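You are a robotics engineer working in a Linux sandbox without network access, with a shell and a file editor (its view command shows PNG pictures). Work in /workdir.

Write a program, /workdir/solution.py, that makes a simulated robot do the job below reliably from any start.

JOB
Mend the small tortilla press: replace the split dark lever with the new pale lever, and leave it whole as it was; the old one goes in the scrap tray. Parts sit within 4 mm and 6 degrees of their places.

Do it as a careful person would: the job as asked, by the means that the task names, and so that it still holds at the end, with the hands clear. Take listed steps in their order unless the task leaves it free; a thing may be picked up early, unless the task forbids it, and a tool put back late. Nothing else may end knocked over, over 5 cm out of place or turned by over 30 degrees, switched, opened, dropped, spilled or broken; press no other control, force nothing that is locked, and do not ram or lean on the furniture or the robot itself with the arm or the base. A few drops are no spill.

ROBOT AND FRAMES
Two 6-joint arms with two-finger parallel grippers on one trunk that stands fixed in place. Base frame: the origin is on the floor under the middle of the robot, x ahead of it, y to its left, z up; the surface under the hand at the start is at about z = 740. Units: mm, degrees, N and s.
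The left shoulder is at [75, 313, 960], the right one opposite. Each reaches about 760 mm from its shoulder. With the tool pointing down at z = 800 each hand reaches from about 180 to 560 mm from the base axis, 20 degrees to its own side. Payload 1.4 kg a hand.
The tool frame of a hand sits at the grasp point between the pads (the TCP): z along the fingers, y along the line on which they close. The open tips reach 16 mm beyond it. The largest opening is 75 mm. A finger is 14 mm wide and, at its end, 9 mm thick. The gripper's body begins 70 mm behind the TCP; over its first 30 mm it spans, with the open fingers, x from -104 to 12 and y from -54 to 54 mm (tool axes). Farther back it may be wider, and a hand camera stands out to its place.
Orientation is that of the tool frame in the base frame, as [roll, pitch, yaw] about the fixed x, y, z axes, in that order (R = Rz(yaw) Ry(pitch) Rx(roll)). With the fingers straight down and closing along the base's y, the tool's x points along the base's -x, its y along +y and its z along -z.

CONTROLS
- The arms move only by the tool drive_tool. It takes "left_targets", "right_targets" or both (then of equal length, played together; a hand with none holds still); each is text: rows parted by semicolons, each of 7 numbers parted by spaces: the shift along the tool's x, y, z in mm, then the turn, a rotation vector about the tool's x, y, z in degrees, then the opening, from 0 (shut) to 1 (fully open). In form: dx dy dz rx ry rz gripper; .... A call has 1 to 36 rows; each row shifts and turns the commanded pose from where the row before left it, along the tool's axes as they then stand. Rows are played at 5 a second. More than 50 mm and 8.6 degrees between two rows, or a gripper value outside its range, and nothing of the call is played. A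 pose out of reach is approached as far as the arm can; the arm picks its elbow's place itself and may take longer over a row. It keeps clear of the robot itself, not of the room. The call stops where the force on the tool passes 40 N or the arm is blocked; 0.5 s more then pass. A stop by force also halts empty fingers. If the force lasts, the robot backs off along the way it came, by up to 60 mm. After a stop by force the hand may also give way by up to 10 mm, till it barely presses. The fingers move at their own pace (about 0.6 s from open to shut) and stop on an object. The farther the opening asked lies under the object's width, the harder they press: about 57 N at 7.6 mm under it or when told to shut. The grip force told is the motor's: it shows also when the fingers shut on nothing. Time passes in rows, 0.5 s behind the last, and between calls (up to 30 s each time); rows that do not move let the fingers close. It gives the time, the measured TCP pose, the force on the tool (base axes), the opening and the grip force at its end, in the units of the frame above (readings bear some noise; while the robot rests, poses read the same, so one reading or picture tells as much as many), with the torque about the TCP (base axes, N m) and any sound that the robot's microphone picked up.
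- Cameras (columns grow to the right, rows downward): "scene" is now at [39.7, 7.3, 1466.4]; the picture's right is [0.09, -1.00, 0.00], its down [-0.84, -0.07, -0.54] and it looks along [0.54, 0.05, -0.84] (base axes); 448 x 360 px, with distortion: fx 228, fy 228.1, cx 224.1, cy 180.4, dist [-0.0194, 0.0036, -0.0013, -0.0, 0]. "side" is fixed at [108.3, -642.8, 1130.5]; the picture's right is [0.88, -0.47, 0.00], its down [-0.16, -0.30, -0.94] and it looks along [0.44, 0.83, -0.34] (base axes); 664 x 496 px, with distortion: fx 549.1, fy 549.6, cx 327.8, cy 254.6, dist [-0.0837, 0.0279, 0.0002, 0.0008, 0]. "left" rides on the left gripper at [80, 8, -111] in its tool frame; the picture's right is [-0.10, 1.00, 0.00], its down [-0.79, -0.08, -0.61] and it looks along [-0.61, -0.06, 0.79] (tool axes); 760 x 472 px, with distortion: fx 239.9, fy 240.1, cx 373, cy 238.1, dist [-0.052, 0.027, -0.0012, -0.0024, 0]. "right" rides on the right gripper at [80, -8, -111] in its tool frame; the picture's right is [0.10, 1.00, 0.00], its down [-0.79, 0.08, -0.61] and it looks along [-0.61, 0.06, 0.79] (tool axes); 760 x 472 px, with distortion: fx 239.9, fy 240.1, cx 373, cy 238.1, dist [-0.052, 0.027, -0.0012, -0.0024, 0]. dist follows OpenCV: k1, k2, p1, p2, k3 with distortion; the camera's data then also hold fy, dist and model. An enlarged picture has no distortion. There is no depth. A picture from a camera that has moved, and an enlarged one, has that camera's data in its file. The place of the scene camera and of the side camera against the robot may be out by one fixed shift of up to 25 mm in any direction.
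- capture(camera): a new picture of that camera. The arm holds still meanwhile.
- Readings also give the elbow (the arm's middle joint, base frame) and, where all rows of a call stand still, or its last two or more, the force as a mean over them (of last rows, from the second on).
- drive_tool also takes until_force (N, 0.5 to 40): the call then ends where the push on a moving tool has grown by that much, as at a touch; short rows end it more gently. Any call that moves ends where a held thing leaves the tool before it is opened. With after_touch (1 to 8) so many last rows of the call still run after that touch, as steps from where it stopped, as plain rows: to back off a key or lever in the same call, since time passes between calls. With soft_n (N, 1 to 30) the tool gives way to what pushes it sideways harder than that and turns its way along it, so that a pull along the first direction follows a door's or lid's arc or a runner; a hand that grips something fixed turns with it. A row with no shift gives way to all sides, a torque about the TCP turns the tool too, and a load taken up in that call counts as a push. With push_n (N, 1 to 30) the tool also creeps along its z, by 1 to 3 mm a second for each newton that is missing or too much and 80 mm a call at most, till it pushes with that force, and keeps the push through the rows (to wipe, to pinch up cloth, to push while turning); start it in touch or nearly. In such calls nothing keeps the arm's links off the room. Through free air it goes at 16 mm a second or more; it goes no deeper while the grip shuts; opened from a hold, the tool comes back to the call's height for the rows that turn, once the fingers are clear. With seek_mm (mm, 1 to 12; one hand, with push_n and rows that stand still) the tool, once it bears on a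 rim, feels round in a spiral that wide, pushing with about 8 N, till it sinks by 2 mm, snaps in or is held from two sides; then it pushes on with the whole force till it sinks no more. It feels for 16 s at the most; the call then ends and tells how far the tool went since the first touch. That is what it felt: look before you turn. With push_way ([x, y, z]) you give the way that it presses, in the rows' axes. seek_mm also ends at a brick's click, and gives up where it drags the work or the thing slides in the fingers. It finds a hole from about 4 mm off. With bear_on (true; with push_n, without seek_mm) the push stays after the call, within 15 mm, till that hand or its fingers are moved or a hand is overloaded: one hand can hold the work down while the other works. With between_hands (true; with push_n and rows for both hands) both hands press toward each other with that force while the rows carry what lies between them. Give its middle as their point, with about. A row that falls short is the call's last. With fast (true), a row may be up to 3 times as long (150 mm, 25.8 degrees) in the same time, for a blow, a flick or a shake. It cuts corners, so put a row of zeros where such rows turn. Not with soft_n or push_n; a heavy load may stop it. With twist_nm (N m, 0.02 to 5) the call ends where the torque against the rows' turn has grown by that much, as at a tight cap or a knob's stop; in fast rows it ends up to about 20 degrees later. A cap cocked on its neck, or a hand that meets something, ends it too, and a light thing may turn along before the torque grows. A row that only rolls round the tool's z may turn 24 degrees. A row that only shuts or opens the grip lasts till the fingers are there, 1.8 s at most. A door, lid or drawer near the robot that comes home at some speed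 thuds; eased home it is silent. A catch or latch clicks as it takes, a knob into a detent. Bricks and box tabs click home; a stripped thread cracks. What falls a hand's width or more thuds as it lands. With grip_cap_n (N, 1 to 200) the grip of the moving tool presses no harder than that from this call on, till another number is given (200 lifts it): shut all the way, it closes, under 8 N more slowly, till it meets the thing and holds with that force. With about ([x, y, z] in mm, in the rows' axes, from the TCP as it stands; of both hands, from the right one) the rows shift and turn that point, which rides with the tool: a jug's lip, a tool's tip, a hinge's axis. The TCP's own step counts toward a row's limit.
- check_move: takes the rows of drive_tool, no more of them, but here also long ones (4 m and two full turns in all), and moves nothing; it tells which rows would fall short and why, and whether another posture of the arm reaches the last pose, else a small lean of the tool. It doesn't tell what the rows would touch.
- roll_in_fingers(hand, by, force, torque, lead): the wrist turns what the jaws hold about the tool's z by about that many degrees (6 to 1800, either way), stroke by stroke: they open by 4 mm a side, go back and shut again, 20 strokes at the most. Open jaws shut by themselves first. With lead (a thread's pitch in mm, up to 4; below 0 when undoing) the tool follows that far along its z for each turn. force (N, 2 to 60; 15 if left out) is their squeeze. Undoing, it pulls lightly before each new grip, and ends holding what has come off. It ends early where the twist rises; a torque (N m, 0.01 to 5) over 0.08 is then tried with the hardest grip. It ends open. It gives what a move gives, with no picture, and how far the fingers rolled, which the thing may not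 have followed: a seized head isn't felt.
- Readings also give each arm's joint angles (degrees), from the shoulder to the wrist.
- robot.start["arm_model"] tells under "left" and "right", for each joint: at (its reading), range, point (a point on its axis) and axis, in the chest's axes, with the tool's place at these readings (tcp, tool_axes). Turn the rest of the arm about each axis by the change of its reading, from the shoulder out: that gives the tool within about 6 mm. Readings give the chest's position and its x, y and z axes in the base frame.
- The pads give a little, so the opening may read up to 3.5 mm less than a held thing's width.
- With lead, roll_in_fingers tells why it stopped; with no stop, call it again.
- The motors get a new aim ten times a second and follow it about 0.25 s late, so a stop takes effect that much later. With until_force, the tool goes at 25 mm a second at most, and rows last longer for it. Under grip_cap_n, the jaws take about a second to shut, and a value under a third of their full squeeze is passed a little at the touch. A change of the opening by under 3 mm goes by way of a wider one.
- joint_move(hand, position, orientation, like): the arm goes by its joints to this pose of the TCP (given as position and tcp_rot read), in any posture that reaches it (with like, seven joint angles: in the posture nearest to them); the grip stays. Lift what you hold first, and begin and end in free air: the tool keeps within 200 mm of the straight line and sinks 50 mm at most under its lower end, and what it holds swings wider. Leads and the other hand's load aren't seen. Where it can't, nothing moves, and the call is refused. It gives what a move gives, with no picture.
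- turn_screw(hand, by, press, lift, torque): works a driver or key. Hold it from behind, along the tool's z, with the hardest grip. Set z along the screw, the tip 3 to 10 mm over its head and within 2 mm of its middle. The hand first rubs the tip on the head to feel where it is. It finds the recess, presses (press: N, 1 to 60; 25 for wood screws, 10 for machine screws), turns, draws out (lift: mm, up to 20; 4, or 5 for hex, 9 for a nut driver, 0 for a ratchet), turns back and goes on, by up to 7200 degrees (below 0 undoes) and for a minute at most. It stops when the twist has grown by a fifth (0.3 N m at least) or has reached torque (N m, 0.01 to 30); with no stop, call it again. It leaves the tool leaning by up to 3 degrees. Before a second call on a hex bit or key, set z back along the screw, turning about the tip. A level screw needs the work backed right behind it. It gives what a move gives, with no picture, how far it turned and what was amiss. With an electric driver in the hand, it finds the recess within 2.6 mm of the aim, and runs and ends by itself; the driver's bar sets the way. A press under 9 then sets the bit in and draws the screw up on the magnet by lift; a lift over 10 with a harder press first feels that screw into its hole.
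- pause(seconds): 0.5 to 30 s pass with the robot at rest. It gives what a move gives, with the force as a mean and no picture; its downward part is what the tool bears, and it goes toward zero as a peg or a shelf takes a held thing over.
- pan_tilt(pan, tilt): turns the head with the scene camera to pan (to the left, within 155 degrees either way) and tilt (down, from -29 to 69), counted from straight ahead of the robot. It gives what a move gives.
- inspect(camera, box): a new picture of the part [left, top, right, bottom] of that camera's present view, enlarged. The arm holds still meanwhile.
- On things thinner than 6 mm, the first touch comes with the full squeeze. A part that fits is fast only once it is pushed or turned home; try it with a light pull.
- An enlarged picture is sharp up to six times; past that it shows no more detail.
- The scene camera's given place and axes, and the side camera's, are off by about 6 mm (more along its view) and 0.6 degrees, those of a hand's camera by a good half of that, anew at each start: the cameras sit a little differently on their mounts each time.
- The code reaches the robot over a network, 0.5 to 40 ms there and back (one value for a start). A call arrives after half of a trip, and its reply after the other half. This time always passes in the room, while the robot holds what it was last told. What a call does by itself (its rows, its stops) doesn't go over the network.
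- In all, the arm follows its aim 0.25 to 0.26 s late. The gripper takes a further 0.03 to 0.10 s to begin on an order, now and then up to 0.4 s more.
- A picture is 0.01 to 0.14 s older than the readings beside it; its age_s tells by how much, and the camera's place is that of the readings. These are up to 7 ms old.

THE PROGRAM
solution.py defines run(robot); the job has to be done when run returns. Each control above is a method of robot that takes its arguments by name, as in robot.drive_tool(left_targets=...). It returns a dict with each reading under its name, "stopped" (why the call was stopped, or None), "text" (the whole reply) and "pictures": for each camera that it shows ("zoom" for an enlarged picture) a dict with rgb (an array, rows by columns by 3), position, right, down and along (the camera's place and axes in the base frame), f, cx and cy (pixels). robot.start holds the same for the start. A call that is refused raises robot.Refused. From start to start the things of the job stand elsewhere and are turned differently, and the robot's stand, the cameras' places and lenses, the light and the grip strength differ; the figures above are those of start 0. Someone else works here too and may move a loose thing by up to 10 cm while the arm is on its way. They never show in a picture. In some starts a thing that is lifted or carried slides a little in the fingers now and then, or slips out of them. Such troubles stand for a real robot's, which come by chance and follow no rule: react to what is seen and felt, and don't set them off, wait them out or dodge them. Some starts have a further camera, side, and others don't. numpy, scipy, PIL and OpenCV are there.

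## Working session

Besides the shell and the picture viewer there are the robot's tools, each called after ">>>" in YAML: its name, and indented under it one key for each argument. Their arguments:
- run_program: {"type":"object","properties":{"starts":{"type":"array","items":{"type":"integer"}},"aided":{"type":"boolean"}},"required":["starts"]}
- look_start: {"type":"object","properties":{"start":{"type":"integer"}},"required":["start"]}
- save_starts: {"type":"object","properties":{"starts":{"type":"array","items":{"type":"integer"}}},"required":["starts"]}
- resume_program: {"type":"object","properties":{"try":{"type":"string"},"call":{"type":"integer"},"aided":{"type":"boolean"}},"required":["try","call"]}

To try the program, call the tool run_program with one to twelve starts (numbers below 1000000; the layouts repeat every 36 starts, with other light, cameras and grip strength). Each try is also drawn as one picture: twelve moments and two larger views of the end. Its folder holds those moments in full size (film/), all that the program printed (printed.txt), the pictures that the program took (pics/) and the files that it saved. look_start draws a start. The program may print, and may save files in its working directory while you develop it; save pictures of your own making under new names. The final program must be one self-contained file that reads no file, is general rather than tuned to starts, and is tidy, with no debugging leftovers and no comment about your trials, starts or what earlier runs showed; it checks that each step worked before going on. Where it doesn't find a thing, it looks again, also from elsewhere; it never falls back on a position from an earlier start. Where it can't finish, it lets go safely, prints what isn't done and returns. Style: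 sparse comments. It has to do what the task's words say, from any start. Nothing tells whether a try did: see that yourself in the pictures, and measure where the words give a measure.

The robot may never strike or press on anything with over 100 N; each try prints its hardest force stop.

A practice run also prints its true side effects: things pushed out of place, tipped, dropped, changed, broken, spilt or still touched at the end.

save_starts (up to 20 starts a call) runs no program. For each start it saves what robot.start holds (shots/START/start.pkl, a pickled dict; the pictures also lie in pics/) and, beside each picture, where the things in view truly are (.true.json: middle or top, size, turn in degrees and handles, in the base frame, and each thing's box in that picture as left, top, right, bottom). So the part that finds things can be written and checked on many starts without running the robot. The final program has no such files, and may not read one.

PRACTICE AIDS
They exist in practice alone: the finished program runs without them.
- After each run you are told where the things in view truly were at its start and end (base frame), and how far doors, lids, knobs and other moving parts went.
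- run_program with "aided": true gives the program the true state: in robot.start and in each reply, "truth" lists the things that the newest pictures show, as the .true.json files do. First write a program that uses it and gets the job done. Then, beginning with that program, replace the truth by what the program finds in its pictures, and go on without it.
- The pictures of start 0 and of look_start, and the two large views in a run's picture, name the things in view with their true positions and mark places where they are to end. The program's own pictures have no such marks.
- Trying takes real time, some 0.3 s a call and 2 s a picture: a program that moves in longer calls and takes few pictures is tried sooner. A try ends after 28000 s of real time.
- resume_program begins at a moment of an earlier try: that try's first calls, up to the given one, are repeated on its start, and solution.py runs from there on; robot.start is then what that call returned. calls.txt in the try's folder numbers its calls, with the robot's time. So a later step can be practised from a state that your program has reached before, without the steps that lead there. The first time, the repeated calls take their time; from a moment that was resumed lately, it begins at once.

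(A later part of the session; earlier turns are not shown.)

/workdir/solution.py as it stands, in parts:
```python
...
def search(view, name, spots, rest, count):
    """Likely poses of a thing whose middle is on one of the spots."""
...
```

```bash
sed -n 1000,1370p /workdir/solution.py
```

```text
    costs = grip_costs(room, arm, name, room.at["press"] @ [frame(), *map(slot_mouth, open_sides(room))])
    return np.maximum(costs[:1], costs[1:].min(0)) + SEATING_COST


def leaned(arm, places):
    """Poses of a lever that lies between the hands, rolled by 45 degrees toward that hand."""
    return places @ about(X, -45 * np.sign(BASE[arm.hand][1] * places[..., 0, 0]))


def meeting_costs(room, arm, places):
    backed = arm.leeway(leaned(arm, places)[:, None] @ GRIPS @ BACKED)
    return grip_costs(room, arm, "new", leaned(arm, places)) + np.maximum(15 - backed, 0)


def destination(room, arms, name):
    """Where the lever may end, and what each arm's grips cost there."""
    if name == "old":
        goals = room.at["tray"] @ about(Z, [0, 180], Z * 18) @ frame(-LEVER.middle)
        costs = [grip_costs(room, arm, name, goals) for arm in arms]
    elif room.on_side:
        spots = grid((60, 30), (80, 40), (30, 30), 0, 0, (30, 15)) + [400, 0, 920, 0, 0, 0]
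        goals = room.at["robot"] @ about(Z, spots[:, 5] + [[0], [180]], spots[:, :3]).reshape(-1, 4, 4) @ frame(-X * BALANCE)
        goals = goals[room.clearance(goals, LEVER_BALLS, (name,)) > 40]
        overhang = np.maximum(-room.inside_table(spread(goals, LEVER_SPINE)).min(1, keepdims=True), 0)
        own = np.array([meeting_costs(room, arm, goals) for arm in arms]) + overhang / 30
        costs = own + np.stack([own[::-1, :, (np.abs(GRIPS[:, 0, 3] - x) > 90) & ~ONLY_DRAGS].min(2, initial=np.inf)
                                for x in GRIPS[:, 0, 3]], 2)
    else:
        goals, costs = room.at["press"][None], [seating_costs(room, arm, name) for arm in arms]
    return goals, np.where(ONLY_DRAGS, np.inf, costs)


def plan_move(room, arms, name):
    """The arm, grip and place for the lever's next move: to a goal, or to where a new grip can take it on."""
    take = np.array([grip_costs(room, arm, name, room.at[name][None]) for arm in arms])
    for spot in room.balked:
        take += 3 * (np.linalg.norm((room.at[name] @ GRIPS)[:, :3, 3] - spot, axis=1) < 25)
    goals, give = destination(room, arms, name)
    cost, places = take + give, goals
    if cost.min() > 5:
        stops, cramped = free_places(room, name)
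        there = np.array([grip_costs(room, arm, name, stops) for arm in arms])
        onward = (there + give.min(1, keepdims=True)).min((0, 2))
        regrip = there[..., ~ONLY_DRAGS].min((0, 2))
        freed = np.minimum(onward, regrip + give.min() + 4)
        way = np.linalg.norm(spread(stops, LEVER_SPINE) - apply(room.at[name], LEVER_SPINE), axis=2).mean(1)
        helps = (way < 70) & (regrip < take[..., ~ONLY_DRAGS].min() - 1)
        later = np.where(ONLY_DRAGS, np.where(helps, freed + 4, np.inf)[:, None], onward[:, None])
        cost = np.concatenate([cost, take + there + later + (cramped + way / 300 + 2)[:, None]], 1)
        places = np.concatenate([goals, stops])
    easiest_grip = np.where(np.isfinite(cost), take, np.inf).min()
    if easiest_grip > 8:
        shoves = room.varied(shove_costs(room, arms, name), 0.25)
        if shoves.min() < easiest_grip:
            a, s = np.unravel_index(shoves.argmin(), shoves.shape)
            return arms[a], SHOVES[s, 0], SHOVES[s, 1], "shove"
    if not np.isfinite(easiest_grip):
        raise Trouble(f"no way found to move the {WORDS[name]}")
    a, p, g = np.unravel_index(room.varied(cost, 0.25).argmin(), cost.shape)
    last = "scrap" if name == "old" else "turn" if room.on_side else "seat"
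    return arms[a], GRIPS[g], places[p], last if p < len(goals) else "drag" if ONLY_DRAGS[g] else "relay"


def inward(arm, T):
    return unit((BASE[arm.hand] - T[:3, 3]) * [1, 1, 0])


def vantage(room, arm, T, back, up):
    """The reachable, clear pose nearest to T drawn back toward its camera's side and raised."""
    changes = grid((60, 20), (60, 20), (45, 15), 0, 0, 0)[:, :3]
    changes = changes[(changes[:, 1] >= 0) & (changes[:, 2] >= -0.35 * up)]
    poses = frame((changes + [back, 0, up]) @ [unit(T[:3, 0] * [1, 1, 0]), inward(arm, T), Z]) @ T
    cost = (np.linalg.norm(changes * [1, 1.5, 1], axis=1) + 30 * np.maximum(6 - arm.leeway(poses), 0)
            + 20 * np.maximum(12 - clearance(room, arm, poses, arm.balls()), 0))
    return poses[cost.argmin()]


def past_trunk(arm, poses, marks):
    """For each pose of the hand and each mark, whether the robot's own trunk leaves the camera's view free."""
    eyes = (poses @ arm.mount)[:, None, :3, 3]
    rays, ledge = marks - eyes, ROBOT_EDGE + arm.origin - eyes
    return (ledge[..., 0] < -10) | (ledge[..., 0] * rays[..., 2] > ledge[..., 2] * (rays[..., 0] - 15))


def blur(arm, poses, marks):
    """For each pose of the hand and each mark, how far off and how flat the camera sees it."""
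    cameras = poses @ arm.mount
    rays = marks - cameras[:, None, :3, 3]
    right, down = np.moveaxis(unit(rays @ cameras[:, :3, :3])[..., :2], -1, 0)
    seen = (np.abs(right) < 0.72) & (down > -0.55) & (down < np.where(np.abs(right) > 0.5, 0.1, -0.12))
    return np.where(seen & past_trunk(arm, poses, marks), (rays ** 2).sum(2) / np.maximum(-rays[..., 2], 1), 1200)


def easiest(room, arm, poses, cost):
    return poses[np.argmin(room.varied(cost, 12) + 40 * np.maximum(8 - arm.leeway(poses), 0)
                           + 30 * np.maximum(16 - clearance(room, arm, poses, arm.balls()), 0))]


def viewpoint(room, arm, T, marks):
    """A pose above T from which the hand's camera looks steeply down on one of the marks."""
    changes = grid((160, 40), (80, 40), (35, 35), 0, (15, 15), (60, 30))
    way = unit(T[:3, 0] * [1, 1, 0])
    places = T[:3, 3] + (changes[:, :3] + Z * 90) @ [way, np.cross(Z, way), Z]
    poses = about(Z, changes[:, 5], places) @ frame(ORIGIN, T[:3, :3]) @ about(Y, changes[:, 4])
    return easiest(room, arm, poses, 0.25 * blur(arm, poses, marks).min(1) + 0.7 * np.abs(changes[:, 3:]).sum(1)
                   + 0.5 * np.linalg.norm(places - T[:3, 3], axis=1))


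def pivot_viewpoint(room, arm, out):
    """A pose from which the hand's camera looks down on the lever's end and on the pin, that far out."""
    changes = grid((60, 20), (20, 20), (20, 20), (15, 15), (30, 15), (75, 15))
    cameras = changes[:, :3] + [-45, -25 - 0.6 * out, 173]
    poses = (room.at["press"] @ about(Z, changes[:, 5], cameras) @ grip(ORIGIN, 0)
             @ frame(ORIGIN, turn(changes[:, 3:] * [1, 1, 0])) @ frame(-arm.mount[:3, 3]))
    marks = apply(room.at["press"], [[-16, 0, 14], [0, -50 - out, 0]])
    return easiest(room, arm, poses, blur(arm, poses, marks).max(1) / 3 + np.abs(changes) @ [0.6, 1, 0.8, 1.5, 1, 0.4])


def route(room, arm, goal):
    """Joint positions to pass so that the gripper and its load keep clear of things, and the load over the table."""
    def detours(T):
        q = arm.joints_for(frame([up * Z + back * inward(arm, T) for up in (0, 30, 70, 120) for back in (0, 50, 120)]) @ T)
        return q[((q > LOW + 1) & (q < HIGH - 1)).all(1)]

    end = arm.joints_for(goal)
    if np.isnan(end).any():
        raise Trouble(f"a place is out of the {arm.hand} hand's reach")
    ways = np.array([[arm.q, a, b, end] for a in [arm.q, *detours(arm.pose)] for b in [end, *detours(goal)]])
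    samples = np.concatenate([np.linspace(ways[:, i], ways[:, i + 1], n, axis=1) for i, n in enumerate((6, 22, 6))], 1)
    poses = arm.pose_at(samples)
    gaps = clearance(room, arm, poses, arm.balls())
    risk = np.maximum(28 - gaps, 0) ** 2 / 40 + 100 * (gaps < 2)
    if arm.load:
        risk += np.maximum(45 - room.inside_table(poses[..., :3, 3]), 0) ** 2 / 500
    best = (np.abs(np.diff(samples, axis=1) * JOINT_PACE).max(2) * (1 + risk[:, 1:])).sum(1).argmin()
    if gaps[best].min() < min(2, gaps[best, 0] - 1, gaps[best, -1] - 1):
        raise Trouble(f"no clear way for the {arm.hand} hand")
    return ways[best, 1:]


# ---------------------------------------------------------------- the job

KNOB_GRIPS = np.array([grip((0, -58 - 1.5 * i, 7 + 1.6 * i), 90, 45 - 5 * i) for i in range(4)])
KNOB = np.array([0.0, -45.5, 0.0])
LID_GRIP = grip((112, -112, -36), 90, 40)
CHEEK_HOLE = np.array([0.0, -24.0, 0.0])
DRAWN = 56.2
CLEAR = 54.3
LOOSE = 57.9
HOME = 2.5
TRAY_CORNERS = np.array([[x, y, 35] for x in (-180, 180) for y in (-40, 40)])


def resting_pin(out, droop=0.0):
    """The pin's pose on the press when it is left that far out and sags in its hole."""
    sag = np.interp(out, [0, 25, 45, 54, 60], [0, 1.5, 4, 6.2, 8]) + droop
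    return about(X, sag, CHEEK_HOLE) @ frame(-Y * out - CHEEK_HOLE)


HANGING_PINS = np.array([resting_pin(59 + droop / 5, droop) for droop in range(3, 31, 3)])


class Job:
    def __init__(self, robot):
        self.left, self.right = self.arms = Arm(robot, "left"), Arm(robot, "right")
        self.left.other, self.right.other = self.right, self.left
        self.room = Room(robot)
        self.calibrated, self.pulled, self.checked = set(), False, False

    # ---- getting about

    def travel(self, arm, goal):
        arm.swing(route(self.room, arm, goal))

    def rise(self, arm, up):
        arm.glide(vantage(self.room, arm, arm.pose, 0, up), step=7)

    def let_go(self, arm):
        if arm.opening < arm.width:
            arm.fingers(min(arm.width + 10, OPEN))
        arm.fingers(gape(self.room, arm.pose))
        self.rise(arm, 40)

    def park(self, arm):
        side = 1 if arm is self.left else -1
        rest = grip((250, side * 480, 980), side * 43, 20)
        if arm.miss(rest) > 50:
            self.travel(arm, rest)

    # ---- seeing

    def glance(self):
        """A view from a hand held high over the table, from another place after each setback."""
        tries = self.room.setbacks
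        arm = self.arms[tries % 2]
        spot = BASE[arm.hand] * [0, 0.2, 1] + [300 + tries % 3 * 90, 0, 50]
        self.travel(arm, vantage(self.room, arm, grip(spot, 0, 20), 0, 20))
        view = arm.look()
        self.park(arm)
        return view

    def survey(self):
        for arm in self.arms:
            self.park(arm)
        before = self.room.at.get("press")
        self.room.survey(self.glance)
        if before is not None and norm((self.room.at["press"] - before)[:3, 3]) > 25:
            self.calibrated.clear()
        for arm in (self.right, self.left):
            if arm not in self.calibrated:
                self.calibrate(arm)

    def calibrate(self, arm):
        """Matches the arm's readings to the room by a look at the press."""
        room = self.room
        self.park(arm.other)
        arm.bias, arm.shift = np.zeros(6), np.zeros(3)
        middle = apply(room.at["press"], [110, 0, 0])
        for swerve, back in ((0, 70), (-30, 90), (30, 50)):
            spot = grip(middle, heading(middle - BASE[arm.hand]) + swerve, 12)
            reachable = [b for b in range(back, 300, 15) if arm.leeway(frame(Z * 80 + b * inward(arm, spot)) @ spot) > 15]
            self.travel(arm, frame(Z * 80 + reachable[0] * inward(arm, spot)) @ spot)
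            arm.relax()
            arm.learn_mount()
            view = arm.look()
            fits = []
            for tilt in grid(0, 0, 0, (4, 4), (4, 4), 0)[[4, 1, 3, 5, 7]]:
                T = nudge(room.at["press"], PRESS.middle, tilt)
                for offsets, count in ((grid((60, 4), (60, 4), 0, 0, 0, (9, 3)), 5), (grid((8, 2), (8, 2), 0, 0, 0, 0), 2)):
                    T, share = locate(view, "press", T, offsets, [20, 20, 20, 5, 5, 5], {"old": T, "pin": T}, count)
                fits.append((T, share))
                if share > 0.72:
                    break
            T, share = max(fits, key=lambda fit: fit[1])
            if share > 0.62:
                arm.learn_pose(room.at["press"] @ inv(T) @ arm.pose)
                self.calibrated.add(arm)
                arm.origin = (arm.pose - arm.read)[:3, 3]
                room.at["robot"] = frame(np.mean([known.origin for known in self.calibrated], 0))
                return
        raise Trouble(f"the {arm.hand} hand doesn't see the press")

    def in_sight(self, arm):
        return {**self.room.things(), **({arm.load: arm.pose @ arm.hold} if arm.load else {})}

    def see_load(self, arm, view):
        """Measures how the lever lies in the fingers. Tells whether the picture showed it."""
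        if not 22 < arm.width < 32:
            raise Trouble(f"the {WORDS[arm.load]} has left the fingers")
        tool, fits = inv(arm.hold), []
        for sunk in (0, 15):
            fits.append(locate(view, arm.load, arm.pose @ arm.hold @ frame(-Z * sunk), grid((30, 2), 0, (4, 4), 0, (12, 3), 0),
                               [15, 1, 3, 1, 8, 1], self.room.things(), centre=tool[:3, 3]))
            T, share = max(fits, key=lambda fit: fit[1])
            if share > 0.72:
                break
        slid = (inv(T) @ arm.pose - tool)[0, 3]
        if share > 0.5:
            arm.hold = inv(arm.pose) @ T @ frame(X * slid * (not shows_end(tool) and abs(slid) < 11))
        return share > 0.5

    def see(self, arm, name, view=None):
        """Finds a thing again from the hand. Tells how far off it was."""
        room, view = self.room, view or arm.look()
        if arm.load:
            self.see_load(arm, view)
        before = room.at[name]
        tilt = 2 if name == "press" else 6 if apply(before, LEVER_SPINE)[:, 2].max() > HEIGHT[name] + 12 else 1
        offsets = grid((72, 3) if BODIES[name] is LEVER else (24, 2), (15, 3), (7, 7), 0, 0, (3, 1.5))
        T, share = locate(view, name, before, offsets, [12, 12, 8, tilt, tilt, 3], self.in_sight(arm), 3)
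        likeness = share + colour_match(view, name, T[None])[0]
        if share < 0.5 or likeness < (0.78 if share > 0.56 else 1.2) or share < 0.75 and not room.ends_agree(view, name, T):
            room.refuted.append((name, before))
            raise Trouble(f"the {WORDS[name]} isn't where it was")
        if name == "press":
            flat = about(Z, heading(T[:, 0]), (*T[:2, 3], HEIGHT[name]))
            arm.learn_pose(flat @ inv(T) @ arm.pose)
            view.pose, T = arm.pose @ arm.mount, flat
        room.move(name, T)
        marks = [ORIGIN, X * 100]
        return np.linalg.norm(apply(T, marks) - apply(before, marks), axis=1).max()

    def see_pin(self, view):
        room = self.room
        for guess in (resting_pin(self.pin_out()), HANGING_PINS[6]):
            T, share = locate(view, "pin", room.at["press"] @ guess, grid(0, (63, 1.5), 0, 0, 0, 0), [0.7, 8, 0.3, 1, 0, 3],
                              room.things(), centre=apply(inv(guess), CHEEK_HOLE))
            if share > 0.38 and view.odds_at("pin", apply(T, KNOB + grid((7, 7), (7, 7), 0, 0, 0, 0)[:, :3])).mean() > 0.45:
                room.at["pin"] = T
                room.at["pin"] = room.at["press"] @ resting_pin(self.pin_out())
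                return
        raise Trouble("the pin isn't to be seen in its hole")

    def see_knob(self, view):
        """A pin at the very end of its hole hangs low, which shows only from the front."""
        room = self.room
        if self.pin_out() > 45:
            poses = np.array([room.at["pin"], *room.at["press"] @ HANGING_PINS])
            room.at["pin"] = sweep(view, "pin", poses[0], poses, room.things(), 1)[0]

    def see_slot(self, arm, view):
        """Measures the press and the lever in its slot."""
        room = self.room
        moved = self.see(arm, "press", view)
        for name in filter(room.in_slot, ("old", "new")):
            T, share = locate(view, name, room.at[name], grid((14, 1), 0, 0, 0, 0, (4, 2)), [5, 1.5, 1, 0.5, 1, 1.5],
                              room.things(), centre=ORIGIN)
            if share < 0.45:
                del room.at[name]
                raise Trouble(f"the {WORDS[name]} isn't between the cheeks")
            room.at[name] = T
        return moved

    # ---- the press

    def too_far(self):
        room = self.room
        return room.in_slot("old") and room.at["press"][0, 3] > 500 and seating_costs(room, self.left, "old").min() > 4.5

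    def pull_closer(self):
        """Slides the press a little toward the robot by the grip of its lid."""
        arm, room = self.left, self.room
        self.park(arm.other)
        arm.opening = AJAR
        self.travel(arm, frame(Z * 40) @ room.at["press"] @ LID_GRIP)
        arm.relax()
        if self.see(arm, "press") > 15:
            return
        arm.glide(room.at["press"] @ LID_GRIP, step=6)
        arm.settle(room.at["press"] @ LID_GRIP, 1.5)
        arm.fingers(0, grip_cap_n=200)
        if not 22 < arm.width < 30:
            raise Trouble("the fingers missed the lid's grip")
        self.pulled, held = True, inv(arm.pose) @ room.at["press"]
        goal = frame(-33 * room.at["press"][:3, 1]) @ arm.pose
        arm.glide(goal, step=3)
        arm.settle(goal, 4, 3)
        room.move("press", arm.pose @ held)
        self.let_go(arm)
        self.see(arm, "press")

    # ---- the pin

    def pin_out(self):
        return apply(inv(self.room.on_press("pin")), CHEEK_HOLE)[1] - CHEEK_HOLE[1]

    def check_pivot(self):
        """Measures from above how far the pin is out and where the lever lies between the cheeks."""
        arm, room = self.left, self.room
        self.park(arm.other)
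        arm.opening = AJAR
        for _ in range(3):
            out = self.pin_out()
            above = pivot_viewpoint(room, arm, out)
            if arm.miss(above) > 12:
                self.travel(arm, above)
                arm.relax()
            view = arm.look()
            moved = self.see_slot(arm, view)
            self.see_pin(view)
            if moved < 20 and abs(self.pin_out() - out) < 4:
                break
        if room.in_slot("new"):
            room.on_side = self.pin_out() > 24 and hole_on_top(view, room.at["new"])
        self.checked = True

    def at_knob(self):
        return self.room.at["press"] @ frame(apply(self.room.on_press("pin"), KNOB) - KNOB)

    def grasp_knob(self):
        arm, room = self.left, self.room
```

```bash
sed -n 1370,1720p /workdir/solution.py
```

```text
        arm, room = self.left, self.room
        tools = np.array([self.at_knob(), *room.at["press"] @ frame([ORIGIN, -Y * DRAWN])])[:, None] @ KNOB_GRIPS
        room_left = np.minimum(arm.leeway(tools), clearance(room, arm, tools, arm.balls(), ("press", "pin", "old", "new")))
        sight = past_trunk(arm, tools[0], apply(room.at["press"], [[0, 0, -50], [0, 0, -90]])).sum(1)
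        hold = KNOB_GRIPS[room.varied(np.minimum(room_left.min(0), 14) + 3 * sight, 0.5).argmax()]
        self.travel(arm, frame(Z * 30) @ self.at_knob() @ hold)
        arm.relax()
        view = arm.look()
        if self.see(arm, "press", view) > 15:
            raise Trouble("the press was moved")
        self.see_knob(view)
        arm.glide(self.at_knob() @ hold, step=6)
        for _ in range(3):
            for _ in range(3):
                arm.settle(self.at_knob() @ hold)
                self.see(arm, "press")
                if arm.miss(self.at_knob() @ hold) < 1.7:
                    break
            arm.fingers(0, grip_cap_n=22)
            if 20 < arm.width < 26:
                return hold
            hold = frame((0, -1.5, 1.5) if arm.width > 26 else (0, 2, -1.5)) @ hold
            arm.fingers(AJAR)
        raise Trouble("the fingers missed the pin's knob")

    def slide_pin(self, stops):
        """Takes the knob and moves it along the hole, stop by stop. Where the tip catches, it is aimed a little aside."""
        arm, room = self.left, self.room
        self.checked = False
        hold = self.grasp_knob()
        level = frame(KNOB, (inv(room.on_press("pin")) @ hold)[:3, :3])
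        knob = apply(inv(arm.pose) @ room.at["pin"], KNOB) * [1, 0, 1]
        aims = [ORIGIN, 2.5 * X, -2.5 * X, 2 * Z, -2 * Z]

        def move(out, within, tries):
            goal = room.at["press"] @ nudge(frame(), CHEEK_HOLE, np.r_[0, 0, -0.3, aims[0]]) @ frame(-Y * out) @ level @ frame(-knob)
            arm.glide(goal, step=2.5)
            arm.settle(goal, within, tries)
            room.at["pin"] = room.at["press"] @ resting_pin((KNOB - apply(inv(room.at["press"]) @ arm.pose, knob))[1])
            if self.dragged(arm):
                raise Trouble("the pin takes the press along")
            return arm.miss(goal) < 5

        for out in stops:
            while not (move(out, 0.7, 12) if out == DRAWN else move(out, 1.5, 3)):
                del aims[0]
                if not aims or out > self.pin_out():
                    raise Trouble("the pin sticks")
                move(min(self.pin_out() + 3, DRAWN), 1.5, 3)
        self.let_go(arm)

    def dragged(self, arm):
        press = self.room.at["press"]
        T, share = locate(arm.look(), "press", press, grid((6, 2), (20, 2), 0, 0, 0, (4, 2)), [4, 8, 3, 1, 1, 3],
                          self.room.things())
        return share > 0.7 and norm(T[:3, 3] - press[:3, 3]) > 5

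    def draw_pin(self):
        self.slide_pin([out for out in (14, 34) if out > self.pin_out() + 5] + [DRAWN])

    def drive_pin(self):
        """Pushes the pin into the far cheek and then, with a fresh grip on the knob, home."""
        out = self.pin_out()
        self.slide_pin([min(out, DRAWN - 1)] + [stop for stop in ((42, 30, 20, 12) if out > 24 else (10, -2)) if stop < out - 4])

    # ---- the levers

    def lever_seated(self):
        room = self.room
        return room.in_slot("new") and not room.on_side and abs(room.on_press("new")[0, 3]) < (1.3 if self.pin_out() > 24 else 3)

    def see_lever(self, arm, name):
        return self.see_slot(arm, arm.look()) if self.room.in_slot(name) else self.see(arm, name)

    def reach(self, arm, name, hold, shut=False):
        """Brings the fingers to a pose at a lever, by sight. Tells whether the lever lay where it was thought to."""
        room = self.room
        self.park(arm.other)
        arm.opening = 0 if shut else gape(room, room.at[name] @ hold)
        self.travel(arm, viewpoint(room, arm, room.at[name] @ hold, apply(room.at[name], LEVER_ENDS)))
        arm.relax()
        if self.see_lever(arm, name) > 30:
            return False
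        arm.opening = 0 if shut else gape(room, room.at[name] @ hold)
        self.travel(arm, frame(Z * 32) @ room.at[name] @ hold)
        arm.relax()
        from_above = room.at[name]
        if self.see_lever(arm, name) > 15:
            return False
        if not shows_end(hold):
            room.at[name] = room.at[name] @ frame(X * (inv(room.at[name]) @ from_above)[0, 3])
        goal = room.at[name] @ hold
        arm.settle(frame(Z * 30) @ goal, max(arm.opening - 28, 8) / 4, 5)
        arm.glide(goal, step=7)
        if arm.miss(goal) < 13:
            arm.settle(goal, 0.9 if room.in_slot(name) else 1.5)
        if arm.miss(goal) > 7:
            room.balked.append(goal[:3, 3])
            raise Trouble(f"the hand doesn't get to the {WORDS[name]}")
        return True

    def grasp(self, arm, name, hold):
        room = self.room
        if not self.reach(arm, name, hold):
            return False
        arm.fingers(0, grip_cap_n=200)
        if not 21 < arm.width < 30:
            raise Trouble(f"the fingers missed the {WORDS[name]}")
        seen = inv(room.at.pop(name)) @ arm.pose
        arm.load = name
        arm.hold = inv(grip(seen[:3, 3] * [1, 0, 1], 180 * (hold[0, 0] > 0), np.degrees(np.arccos(-seen[2, 2]))))
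        return True

    def release(self, arm):
        room, name = self.room, arm.load
        room.at[name], arm.load = arm.pose @ arm.hold, None
        if room.in_slot(name):
            room.at[name] = room.at["press"] @ frame(room.on_press(name)[:3, 3] * [1, 0.5, 0])
            self.checked = False
        self.let_go(arm)

    def lift(self, arm):
        """Lifts the lever till its end is clear of the cheeks. One that stays behind or sinks in the fingers is put back."""
        press = self.room.at["press"]
        if LID_HANDLE.distance(apply(inv(press) @ arm.pose @ arm.hold, LEVER_SPINE) + Z * 40).min() < 18:
            arm.glide(frame(Z * 3 - 38 * press[:3, 1]) @ arm.pose, step=4)
        low, hold = arm.pose, arm.hold
        arm.glide(frame(Z * 40) @ low, step=5)
        if arm.miss(frame(Z * 40) @ low) > 10:
            arm.settle(frame(Z * 40) @ low, 7, 4)
        seen = self.see_load(arm, arm.look())
        sunk = max((inv(arm.hold) - inv(hold))[2, 3], 0)
        if not seen or sunk > 10 or (arm.pose @ arm.hold - low @ hold)[2, 3] < 22:
            name, arm.hold = arm.load, hold @ frame(-Z * sunk)
            arm.glide(frame(Z * sunk) @ low, step=5)
            self.release(arm)
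            raise Trouble(f"the {WORDS[name]} doesn't come up")

    def lay(self, arm, place):
        self.travel(arm, frame(Z * 40) @ place @ inv(arm.hold))
        self.see_load(arm, arm.look())
        goal = frame(Z * 1.5) @ place @ inv(arm.hold)
        arm.glide(frame(Z * 30) @ goal, goal, step=7)
        arm.settle(goal, 2.5, 3)
        name = arm.load
        self.release(arm)
        self.room.at[name] = place

    def set_down(self, arm):
        room = self.room
        places, cramped = free_places(room, arm.load)
        tools = places @ inv(arm.hold)
        gap = clearance(room, arm, tools, gripper_balls(SNUG), ("table",))
        cost = (cramped + np.maximum(16 - gap, 0) + np.maximum(20 - arm.leeway(tools), 0) + tools[:, 0, 3] / 30
                + np.abs(np.nan_to_num(arm.joints_for(tools)) - arm.q).max(1) / 30)
        self.lay(arm, places[cost.argmin()])

    def hand_over(self, giver, place):
        """Turns a lever upright: the other hand takes it in the air by its other two faces and lays it down."""
        room, name, taker = self.room, giver.load, giver.other
        self.travel(giver, leaned(giver, place) @ inv(giver.hold))
        giver.relax()
        self.see_load(giver, giver.look())
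        room.at[name] = giver.pose @ giver.hold @ inv(leaned(giver, place)) @ leaned(taker, place)
        apart = (np.abs(GRIPS[:, 0, 3] - inv(giver.hold)[0, 3]) > 75) & ~ONLY_DRAGS
        hold = GRIPS[np.where(apart, meeting_costs(room, taker, place[None])[0], np.inf).argmin()]
        taker.opening = AJAR + 10
        self.travel(taker, room.at[name] @ hold @ BACKED)
        taker.relax()
        with suppress(Trouble):
            self.see(taker, name)
        goal = room.at.pop(name) @ hold
        taker.glide(goal, step=6)
        taker.settle(goal, 2, 4)
        taker.fingers(0, grip_cap_n=200)
        empty = taker
        if 22 < taker.width < 32:
            taker.load, taker.hold, giver.load, empty, room.on_side = name, inv(hold), None, giver, False
        empty.fingers(AJAR)
        empty.glide(empty.pose @ BACKED, step=6)
        self.park(empty)
        if room.on_side:
            raise Trouble(f"the {taker.hand} hand missed the {WORDS[name]}")
        self.set_down(taker)

    def drag(self, arm, place):
        goal = frame(Z * 2) @ place @ inv(arm.hold)
        arm.glide(frame(Z * 3) @ arm.pose, goal, step=4)
        self.release(arm)

    def shove(self, arm, name, start, end):
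        """Pushes a lever with the shut fingers out of a place where they can't take it."""
        if self.reach(arm, name, start, shut=True):
            begun, goal = arm.pose, self.room.at[name] @ end
            arm.glide(goal, step=4)
            arm.glide(frame(Z * 4 + 8 * unit((begun - goal)[:3, 3])) @ arm.pose, step=4)
            self.rise(arm, 50)
            raise Trouble(f"the {WORDS[name]} had to be shoved free")

    def scrap(self, arm, place):
        room = self.room
        within = inv(room.at["tray"]) @ place
        for _ in range(3):
            self.travel(arm, viewpoint(room, arm, room.at["tray"] @ within @ inv(arm.hold), apply(room.at["tray"], TRAY_CORNERS)))
            if self.see(arm, "tray") < 25:
                break
        self.lay(arm, room.at["tray"] @ within)

    def bring(self, arm, place, within):
        """Brings the held lever to a pose on the press, by sight."""
        room = self.room
        for _ in range(4):
            arm.settle(room.at["press"] @ place @ inv(arm.hold), 0.8 * min(within), 8)
            moved = self.see(arm, "press")
            off = np.abs(inv(room.at["press"]) @ arm.pose @ arm.hold - place)[:3, 3]
            if moved > 7 or off.max() > 14:
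                raise Trouble("something is in the lever's way")
            if (off < within).all():
                break

    def seat(self, arm):
        """Slides the lever in between the cheeks: askew, one corner first, then across and straight."""
        room = self.room

        def tool(place):
            return room.at["press"] @ place @ inv(arm.hold)

        side = max(open_sides(room), key=lambda s: arm.leeway(tool(slot_mouth(s))))
        for _ in range(3):
            self.travel(arm, vantage(room, arm, tool(slot_mouth(side)), 25, 50))
            arm.relax()
            if self.see(arm, "press") < 15:
                break
        arm.glide(tool(frame((6, 0, 25)) @ slot_mouth(side)), tool(slot_mouth(side)), step=5)
        for deeper in (-1, -5, 2.5):
            self.bring(arm, slot_mouth(side), [2, 2, 3])
            corner_in = tool(at_slot(17 + deeper, -4 * side, 3, 16 * side))
            arm.glide(corner_in, step=3)
            arm.settle(corner_in, 1.2, 4)
            arm.glide(*(tool(at_slot(x + deeper, y * side, 3, yaw * side))
                        for x, y, yaw in ((17, 3.5, 16), (12, 3, 9), (4, 1.5, 5))), step=1.5)
            self.see(arm, "press")
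            x, y, _ = apply(inv(room.at["press"]) @ arm.pose @ arm.hold, -16 * X)
            if x < 12.5 + min(deeper, 0) and abs(y) < 2.6:
                break
            arm.glide(tool(slot_mouth(side)), step=4)
        else:
            raise Trouble("the lever doesn't go between the cheeks")
        arm.glide(tool(at_slot(-5, 0, 2)), tool(frame(Z)), step=3)
        self.bring(arm, frame(Z), [0.8, 1.8, 2.5])
        self.release(arm)

    def align(self):
        """Slides the lever along the slot till its hole is in line with the pin."""
        room = self.room
        shift = frame(-room.at["press"][:3, 0] * room.on_press("new")[0, 3])
        costs = np.array([grip_costs(room, arm, "new", room.at["new"][None])[0] for arm in self.arms])
        a, g = np.unravel_index(costs.argmin(), costs.shape)
        arm = self.arms[a]
        if self.grasp(arm, "new", GRIPS[g]):
            arm.relax()
            goal = shift @ arm.pose
            arm.glide(goal, step=2)
            arm.settle(goal, 0.6)
            self.release(arm)

    def move_lever(self, name):
        arm, hold, place, kind = plan_move(self.room, self.arms, name)
        if kind == "shove":
            return self.shove(arm, name, hold, place)
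        if not self.grasp(arm, name, hold):
            return
        if kind == "drag":
            return self.drag(arm, place)
        self.lift(arm)
        if kind == "relay":
            self.lay(arm, place)
        elif kind == "turn":
            self.hand_over(arm, place)
        elif kind == "scrap":
            self.scrap(arm, place)
        else:
            self.seat(arm)

    # ---- the whole

    def left_to_do(self):
        states = {"the dark lever isn't seen in the scrap tray": self.room.in_tray("old"),
                  "the pale lever isn't seen in its place": self.checked and self.lever_seated(),
                  "the pin isn't seen to be home": self.checked and self.pin_out() <= HOME}
        return [words for words, done in states.items() if not done]

    def step(self):
        room = self.room
        if not self.pulled and self.too_far():
            self.pull_closer()
        elif not self.checked:
            self.check_pivot()
        elif self.lever_seated() and room.in_tray("old"):
            self.drive_pin()
        elif not CLEAR < self.pin_out() < LOOSE and not self.lever_seated():
            self.draw_pin()
        elif room.in_slot("new") and not room.on_side and not self.lever_seated():
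            self.align()
        else:
            scrapped, room.fallen = room.in_tray("old") and not room.fallen, False
            self.move_lever("new" if scrapped else "old")

    def recover(self):
        """Empties the hands without dropping anything."""
        for arm in sorted(self.arms, key=lambda arm: arm.load is not None):
            with suppress(Trouble):
                arm.relax()
            if arm.load and not 22 < arm.width < 32:
                self.room.fallen, arm.load = arm.load == "old", None
            if arm.load:
                self.park(arm.other)
                self.rise(arm, 50)
                self.set_down(arm)
            elif arm.opening == 0 or arm.pose[2, 3] < HEIGHT["press"] + 60:
                self.let_go(arm)

    def work(self):
        """Steps on till a fresh look shows the job done. After a setback it looks at everything anew."""
        room, unsure = self.room, True
        for _ in range(80):
            try:
                if unsure:
                    self.recover()
                    self.survey()
                    if not self.left_to_do():
                        return print("Done: the pale lever is pinned in the press and the dark one lies in the scrap tray.")
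                self.step()
                unsure = not self.left_to_do()
            except (Trouble, room.robot.Refused) as trouble:
                print(f"Setback: {trouble}.")
                room.setbacks, unsure, self.checked = room.setbacks + 1, True, False
                if room.setbacks > 11:
                    break
        for action in (self.recover, self.recover, self.survey):
            with suppress(Trouble, room.robot.Refused):
                action()
        print("Not done:", "; ".join(self.left_to_do()) + ".")


def run(robot):
    Job(robot).work()
```

```bash
cd /workdir; cp solution.py dev/final057.py; python3 -m pyflakes solution.py 2>&1 | head; python3 - <<'E'
import ast,re
src=open('/workdir/solution.py').read()
t=ast.parse(src)
names=set()
for n in ast.walk(t):
    if isinstance(n,(ast.FunctionDef,ast.ClassDef)): names.add(n.name)
for n in t.body:
    if isinstance(n,ast.Assign):
        for x in ast.walk(n.targets[0]):
            if isinstance(x,ast.Name): names.add(x.id)
for n in ast.walk(t):
    if isinstance(n,ast.Attribute) and isinstance(n.ctx,ast.Store): names.add(n.attr)
print([n for n in names if len(re.findall(r'\b'+n+r'\b',src))<2])
print([ (i+1,l) for i,l in enumerate(src.splitlines()) if re.search(r'open\(|truth|imwrite|pickle|sleep',l)])
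print(max(len(l) for l in src.splitlines()))
E
```

```text
python3.13: No module named pyflakes
['run']
[]
140
```

>>> run_program:
  starts: [245,246,247,248,249,250,251,252,253,254,255,256]

```text
start 245: the program ran to its end; ended at 390 s after 216 calls; force stops 0; side effects: none; picture: runs/057_start245/film.png
truly, at the start (base frame, mm): small tortilla press middle [477.0, 212.0, 798.0], turned -57.0 degrees; new pale lever middle [435.0, -8.0, 754.0], turned 9.0 degrees; red-knobbed pivot pin middle [405.0, 307.0, 838.0], turned -57.0 degrees; split dark lever middle [486.0, 199.0, 838.0], turned -57.0 degrees; mend tray top [462.0, -150.0, 744.0], turned -90.0 degrees; small tortilla press lid middle [471.0, 217.0, 797.0], turned to -0.0 degrees (shut 0.0, open 105.0); scrap tray middle [462.0, -150.0, 757.0], turned -90.0 degrees
truly, at the end (base frame, mm): small tortilla press middle [477.0, 212.0, 798.0], turned -57.0 degrees; new pale lever middle [486.0, 199.0, 838.0], turned -57.0 degrees; red-knobbed pivot pin middle [405.0, 308.0, 838.0], turned -57.0 degrees; split dark lever middle [469.0, -148.0, 758.0], turned 0.0 degrees; mend tray top [462.0, -150.0, 744.0], turned -90.0 degrees; small tortilla press lid middle [471.0, 217.0, 797.0], turned to -0.0 degrees (shut 0.0, open 105.0)
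truly, parts that move: small tortilla press lid turns from 0 (shut) to 105 (open) degrees: -0 at the start, -0 to -0 on the way, -0 at the end
Done: the pale lever is pinned in the press and the dark one lies in the scrap tray.

start 246: the program ran to its end; ended at 335 s after 193 calls; force stops 0; side effects: none; picture: runs/057_start246/film.png
truly, at the start (base frame, mm): small tortilla press middle [495.0, 195.0, 798.0], turned -58.0 degrees; new pale lever middle [423.0, -37.0, 754.0], turned -8.0 degrees; red-knobbed pivot pin middle [424.0, 292.0, 838.0], turned -58.0 degrees; split dark lever middle [504.0, 182.0, 838.0], turned -58.0 degrees; mend tray top [462.0, -150.0, 744.0], turned -90.0 degrees; small tortilla press lid middle [489.0, 200.0, 797.0], turned to -0.0 degrees (shut 0.0, open 105.0); scrap tray middle [462.0, -150.0, 757.0], turned -90.0 degrees
truly, at the end (base frame, mm): small tortilla press middle [495.0, 195.0, 798.0], turned -58.0 degrees; new pale lever middle [503.0, 181.0, 838.0], turned -58.0 degrees; red-knobbed pivot pin middle [425.0, 292.0, 838.0], turned -58.0 degrees; split dark lever middle [465.0, -151.0, 758.0], turned 0.0 degrees; mend tray top [462.0, -150.0, 744.0], turned -90.0 degrees; small tortilla press lid middle [489.0, 200.0, 797.0], turned to -0.0 degrees (shut 0.0, open 105.0)
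truly, parts that move: small tortilla press lid turns from 0 (shut) to 105 (open) degrees: -0 at the start, -0 to -0 on the way, -0 at the end
Done: the pale lever is pinned in the press and the dark one lies in the scrap tray.

start 247: the program ran to its end; ended at 406 s after 223 calls; force stops 0; side effects: none; picture: runs/057_start247/film.png
truly, at the start (base frame, mm): small tortilla press middle [507.0, 127.0, 798.0], turned -74.0 degrees; new pale lever middle [440.0, -79.0, 754.0], turned 5.0 degrees; red-knobbed pivot pin middle [466.0, 240.0, 838.0], turned -74.0 degrees; split dark lever middle [512.0, 112.0, 838.0], turned -74.0 degrees; mend tray top [462.0, -250.0, 744.0], turned -90.0 degrees; small tortilla press lid middle [503.0, 134.0, 797.0], turned to -0.0 degrees (shut 0.0, open 105.0); scrap tray middle [462.0, -250.0, 757.0], turned -90.0 degrees
truly, at the end (base frame, mm): small tortilla press middle [507.0, 127.0, 798.0], turned -74.0 degrees; new pale lever middle [511.0, 111.0, 838.0], turned -74.0 degrees; red-knobbed pivot pin middle [466.0, 240.0, 838.0], turned -74.0 degrees; split dark lever middle [466.0, -251.0, 758.0], turned 180.0 degrees; mend tray top [462.0, -250.0, 744.0], turned -90.0 degrees; scrap tray middle [462.0, -250.0, 757.0], turned -90.0 degrees
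truly, parts that move: small tortilla press lid turns from 0 (shut) to 105 (open) degrees: -0 at the start, -0 to -0 on the way, -0 at the end
Done: the pale lever is pinned in the press and the dark one lies in the scrap tray.

start 248: the program ran to its end; ended at 405 s after 240 calls; force stops 0; side effects: none; picture: runs/057_start248/film.png
truly, at the start (base frame, mm): small tortilla press middle [504.0, 104.0, 798.0], turned -97.0 degrees; new pale lever middle [440.0, -124.0, 754.0], turned 6.0 degrees; red-knobbed pivot pin middle [511.0, 224.0, 838.0], turned -97.0 degrees; split dark lever middle [502.0, 88.0, 838.0], turned -97.0 degrees; mend tray top [462.0, -250.0, 744.0], turned -90.0 degrees; small tortilla press lid middle [503.0, 112.0, 797.0], turned to -0.0 degrees (shut 0.0, open 105.0); scrap tray middle [462.0, -250.0, 757.0], turned -90.0 degrees
truly, at the end (base frame, mm): small tortilla press middle [504.0, 104.0, 798.0], turned -97.0 degrees; new pale lever middle [502.0, 89.0, 838.0], turned -97.0 degrees; red-knobbed pivot pin middle [511.0, 224.0, 838.0], turned -97.0 degrees; split dark lever middle [465.0, -253.0, 758.0], turned 179.0 degrees; mend tray top [462.0, -250.0, 744.0], turned -90.0 degrees; scrap tray middle [462.0, -250.0, 757.0], turned -90.0 degrees
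truly, parts that move: small tortilla press lid turns from 0 (shut) to 105 (open) degrees: -0 at the start, -0 to -0 on the way, -0 at the end
Done: the pale lever is pinned in the press and the dark one lies in the scrap tray.

start 249: the program ran to its end; ended at 456 s after 264 calls; force stops 0; side effects: none; picture: runs/057_start249/film.png
truly, at the start (base frame, mm): small tortilla press middle [405.0, 92.0, 798.0], turned -62.0 degrees; new pale lever middle [464.0, -123.0, 754.0], turned -2.0 degrees; red-knobbed pivot pin middle [341.0, 194.0, 838.0], turned -62.0 degrees; split dark lever middle [412.0, 78.0, 838.0], turned -62.0 degrees; mend tray top [412.0, -250.0, 744.0], turned -90.0 degrees; small tortilla press lid middle [400.0, 98.0, 797.0], turned to -0.0 degrees (shut 0.0, open 105.0); scrap tray middle [412.0, -250.0, 757.0], turned -90.0 degrees
truly, at the end (base frame, mm): small tortilla press middle [405.0, 92.0, 798.0], turned -62.0 degrees; new pale lever middle [412.0, 78.0, 838.0], turned -62.0 degrees; red-knobbed pivot pin middle [342.0, 194.0, 838.0], turned -62.0 degrees; split dark lever middle [414.0, -252.0, 758.0], turned -180.0 degrees; mend tray top [412.0, -250.0, 744.0], turned -90.0 degrees; scrap tray middle [412.0, -250.0, 757.0], turned -90.0 degrees; small tortilla press lid middle [400.0, 98.0, 797.0], turned to -0.0 degrees (shut 0.0, open 105.0)
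truly, parts that move: small tortilla press lid turns from 0 (shut) to 105 (open) degrees: -0 at the start, -0 to -0 on the way, -0 at the end
Done: the pale lever is pinned in the press and the dark one lies in the scrap tray.

start 250: the program ran to its end; ended at 583 s after 297 calls; force stops 0; side effects: none; picture: runs/057_start250/film.png
truly, at the start (base frame, mm): small tortilla press middle [430.0, 34.0, 798.0], turned -87.0 degrees; new pale lever middle [392.0, -198.0, 754.0], turned 0.0 degrees; red-knobbed pivot pin middle [415.0, 153.0, 838.0], turned -87.0 degrees; split dark lever middle [431.0, 19.0, 838.0], turned -87.0 degrees; mend tray top [412.0, -300.0, 744.0], turned -90.0 degrees; small tortilla press lid middle [428.0, 42.0, 797.0], turned to -0.0 degrees (shut 0.0, open 105.0); scrap tray middle [412.0, -300.0, 757.0], turned -90.0 degrees
truly, at the end (base frame, mm): small tortilla press middle [430.0, 34.0, 798.0], turned -87.0 degrees; new pale lever middle [432.0, 19.0, 838.0], turned -87.0 degrees; red-knobbed pivot pin middle [416.0, 154.0, 838.0], turned -87.0 degrees; split dark lever middle [412.0, -302.0, 758.0], turned -180.0 degrees; mend tray top [412.0, -300.0, 744.0], turned -90.0 degrees; scrap tray middle [412.0, -300.0, 757.0], turned -90.0 degrees
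truly, parts that move: small tortilla press lid turns from 0 (shut) to 105 (open) degrees: -0 at the start, -0 to -0 on the way, -0 at the end
Setback: the left arm fell short: stopped in row 8 (left hand): the held thing left the tool; the commanded pose is now the measured one.
Done: the pale lever is pinned in the press and the dark one lies in the scrap tray.

start 251: the program ran to its end; ended at 478 s after 280 calls; force stops 0; side effects: none; picture: runs/057_start251/film.png
truly, at the start (base frame, mm): small tortilla press middle [357.0, 62.0, 798.0], turned -83.0 degrees; new pale lever middle [351.0, -132.0, 754.0], turned -5.0 degrees; red-knobbed pivot pin middle [334.0, 180.0, 838.0], turned -83.0 degrees; split dark lever middle [359.0, 47.0, 838.0], turned -83.0 degrees; mend tray top [362.0, -250.0, 744.0], turned -90.0 degrees; small tortilla press lid middle [354.0, 70.0, 797.0], turned to -0.0 degrees (shut 0.0, open 105.0); scrap tray middle [362.0, -250.0, 757.0], turned -90.0 degrees; leaflet middle [695.0, 48.0, 873.0], turned -85.0 degrees
truly, at the end (base frame, mm): small tortilla press middle [357.0, 62.0, 798.0], turned -83.0 degrees; new pale lever middle [357.0, 47.0, 838.0], turned -84.0 degrees; red-knobbed pivot pin middle [334.0, 180.0, 838.0], turned -83.0 degrees; split dark lever middle [364.0, -249.0, 758.0], turned -180.0 degrees; mend tray top [362.0, -250.0, 744.0], turned -90.0 degrees; scrap tray middle [362.0, -250.0, 757.0], turned -90.0 degrees
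truly, parts that move: small tortilla press lid turns from 0 (shut) to 105 (open) degrees: -0 at the start, -0 to -0 on the way, -0 at the end
Done: the pale lever is pinned in the press and the dark one lies in the scrap tray.

start 252: the program ran to its end; ended at 403 s after 219 calls; force stops 0; side effects: none; picture: runs/057_start252/film.png
truly, at the start (base frame, mm): small tortilla press middle [483.0, 148.0, 798.0], turned -110.0 degrees; new pale lever middle [479.0, -69.0, 754.0], turned -178.0 degrees; red-knobbed pivot pin middle [517.0, 264.0, 838.0], turned -111.0 degrees; split dark lever middle [477.0, 134.0, 838.0], turned -110.0 degrees; mend tray top [462.0, -200.0, 744.0], turned -90.0 degrees; scrap tray middle [462.0, -200.0, 757.0], turned -90.0 degrees; small tortilla press lid middle [484.0, 156.0, 797.0], turned to -0.0 degrees (shut 0.0, open 105.0)
truly, at the end (base frame, mm): small tortilla press middle [483.0, 148.0, 798.0], turned -110.0 degrees; new pale lever middle [476.0, 134.0, 838.0], turned -111.0 degrees; red-knobbed pivot pin middle [517.0, 264.0, 838.0], turned -110.0 degrees; split dark lever middle [463.0, -207.0, 758.0], turned 180.0 degrees; mend tray top [462.0, -200.0, 744.0], turned -90.0 degrees; scrap tray middle [462.0, -200.0, 757.0], turned -90.0 degrees; small tortilla press lid middle [484.0, 156.0, 797.0], turned to -0.0 degrees (shut 0.0, open 105.0)
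truly, parts that move: small tortilla press lid turns from 0 (shut) to 105 (open) degrees: -0 at the start, -0 to -0 on the way, -0 at the end
Done: the pale lever is pinned in the press and the dark one lies in the scrap tray.

start 253: the program ran to its end; ended at 460 s after 249 calls; force stops 0; side effects: none; picture: runs/057_start253/film.png
truly, at the start (base frame, mm): small tortilla press middle [545.0, 126.0, 798.0], turned -54.0 degrees; new pale lever middle [547.0, -87.0, 754.0], turned -2.0 degrees; red-knobbed pivot pin middle [467.0, 218.0, 838.0], turned -54.0 degrees; split dark lever middle [554.0, 114.0, 838.0], turned -54.0 degrees; mend tray top [512.0, -200.0, 744.0], turned -90.0 degrees; small tortilla press lid middle [538.0, 132.0, 797.0], turned to -0.0 degrees (shut 0.0, open 105.0); scrap tray middle [512.0, -200.0, 757.0], turned -90.0 degrees
truly, at the end (base frame, mm): small tortilla press middle [545.0, 126.0, 798.0], turned -54.0 degrees; new pale lever middle [554.0, 114.0, 838.0], turned -54.0 degrees; red-knobbed pivot pin middle [467.0, 218.0, 838.0], turned -54.0 degrees; split dark lever middle [519.0, -203.0, 758.0], turned -180.0 degrees; mend tray top [512.0, -200.0, 744.0], turned -90.0 degrees; scrap tray middle [512.0, -200.0, 757.0], turned -90.0 degrees
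truly, parts that move: small tortilla press lid turns from 0 (shut) to 105 (open) degrees: -0 at the start, -0 to -0 on the way, -0 at the end
Setback: the dark lever isn't where it was.
Done: the pale lever is pinned in the press and the dark one lies in the scrap tray.

start 254: the program ran to its end; ended at 394 s after 207 calls; force stops 0; side effects: none; picture: runs/057_start254/film.png
truly, at the start (base frame, mm): small tortilla press middle [336.0, 95.0, 798.0], turned -125.0 degrees; new pale lever middle [329.0, -152.0, 754.0], turned -4.0 degrees; red-knobbed pivot pin middle [398.0, 198.0, 838.0], turned -125.0 degrees; split dark lever middle [327.0, 83.0, 838.0], turned -125.0 degrees; mend tray top [362.0, -250.0, 744.0], turned -90.0 degrees; small tortilla press lid middle [339.0, 103.0, 797.0], turned to -0.0 degrees (shut 0.0, open 105.0); scrap tray middle [362.0, -250.0, 757.0], turned -90.0 degrees; leaflet middle [655.0, 66.0, 873.0], turned -88.0 degrees
truly, at the end (base frame, mm): small tortilla press middle [336.0, 95.0, 798.0], turned -125.0 degrees; new pale lever middle [328.0, 82.0, 838.0], turned -125.0 degrees; red-knobbed pivot pin middle [399.0, 198.0, 838.0], turned -125.0 degrees; split dark lever middle [360.0, -248.0, 758.0], turned 180.0 degrees; mend tray top [362.0, -250.0, 744.0], turned -90.0 degrees; scrap tray middle [362.0, -250.0, 757.0], turned -90.0 degrees; small tortilla press lid middle [339.0, 103.0, 797.0], turned to -0.0 degrees (shut 0.0, open 105.0)
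truly, parts that move: small tortilla press lid turns from 0 (shut) to 105 (open) degrees: -0 at the start, -0 to -0 on the way, -0 at the end
Setback: the pale lever has left the fingers.
Done: the pale lever is pinned in the press and the dark one lies in the scrap tray.

start 255: the program ran to its end; ended at 626 s after 213 calls; force stops 0; side effects: mend lever old was dropped, not set down; picture: runs/057_start255/film.png
truly, at the start (base frame, mm): small tortilla press middle [461.0, 181.0, 798.0], turned -111.0 degrees; new pale lever middle [457.0, -48.0, 754.0], turned 3.0 degrees; red-knobbed pivot pin middle [496.0, 296.0, 838.0], turned -111.0 degrees; split dark lever middle [455.0, 167.0, 838.0], turned -111.0 degrees; mend tray top [462.0, -150.0, 744.0], turned -90.0 degrees; small tortilla press lid middle [462.0, 190.0, 797.0], turned to -0.0 degrees (shut 0.0, open 105.0); scrap tray middle [462.0, -150.0, 757.0], turned -90.0 degrees
truly, at the end (base frame, mm): small tortilla press middle [461.0, 181.0, 798.0], turned -111.0 degrees; new pale lever middle [457.0, -48.0, 754.0], turned 3.0 degrees; red-knobbed pivot pin middle [444.0, 316.0, 835.0], turned -111.0 degrees; split dark lever middle [-110.0, 201.0, 60.0], turned 25.0 degrees; mend tray top [462.0, -150.0, 744.0], turned -90.0 degrees; small tortilla press lid middle [462.0, 190.0, 797.0], turned to -0.0 degrees (shut 0.0, open 105.0)
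truly, parts that move: small tortilla press lid turns from 0 (shut) to 105 (open) degrees: -0 at the start, -0 to -0 on the way, -0 at the end
Setback: the right arm fell short: stopped in row 8 (right hand): the held thing left the tool; the commanded pose is now the measured one.
Setback: the dark lever isn't to be seen.
Setback: the dark lever isn't to be seen.
Setback: the dark lever isn't where it was.
Setback: the dark lever isn't to be seen.
Setback: the dark lever isn't where it was.
Setback: the dark lever isn't to be seen.
Setback: the dark lever isn't to be seen.
Setback: the dark lever isn't to be seen.
Setback: the dark lever isn't to be seen.
Setback: the dark lever isn't to be seen.
Setback: the dark lever isn't where it was.
Not done: the dark lever isn't seen in the scrap tray; the pale lever isn't seen in its place; the pin isn't seen to be home.

start 256: the program ran to its end; ended at 570 s after 314 calls; force stops 0; side effects: none; picture: runs/057_start256/film.png
truly, at the start (base frame, mm): small tortilla press middle [450.0, 128.0, 798.0], turned -93.0 degrees; new pale lever middle [344.0, -94.0, 754.0], turned 6.0 degrees; red-knobbed pivot pin middle [448.0, 249.0, 838.0], turned -93.0 degrees; split dark lever middle [450.0, 113.0, 838.0], turned -93.0 degrees; mend tray top [362.0, -250.0, 744.0], turned -90.0 degrees; scrap tray middle [362.0, -250.0, 757.0], turned -90.0 degrees; small tortilla press lid middle [449.0, 136.0, 797.0], turned to -0.0 degrees (shut 0.0, open 105.0)
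truly, at the end (base frame, mm): small tortilla press middle [450.0, 128.0, 798.0], turned -93.0 degrees; new pale lever middle [450.0, 113.0, 838.0], turned -93.0 degrees; red-knobbed pivot pin middle [448.0, 249.0, 838.0], turned -92.0 degrees; split dark lever middle [360.0, -251.0, 758.0], turned -180.0 degrees; mend tray top [362.0, -250.0, 744.0], turned -90.0 degrees; scrap tray middle [362.0, -250.0, 757.0], turned -90.0 degrees; small tortilla press lid middle [449.0, 136.0, 797.0], turned to -0.0 degrees (shut 0.0, open 105.0)
truly, parts that move: small tortilla press lid turns from 0 (shut) to 105 (open) degrees: -0 at the start, -0 to -0 on the way, -0 at the end
Setback: the left arm fell short: stopped in row 10 (left hand): the held thing left the tool; the commanded pose is now the measured one.
Setback: the left arm fell short: stopped in row 7 (left hand): the held thing left the tool; the commanded pose is now the measured one.
Done: the pale lever is pinned in the press and the dark one lies in the scrap tray.
```

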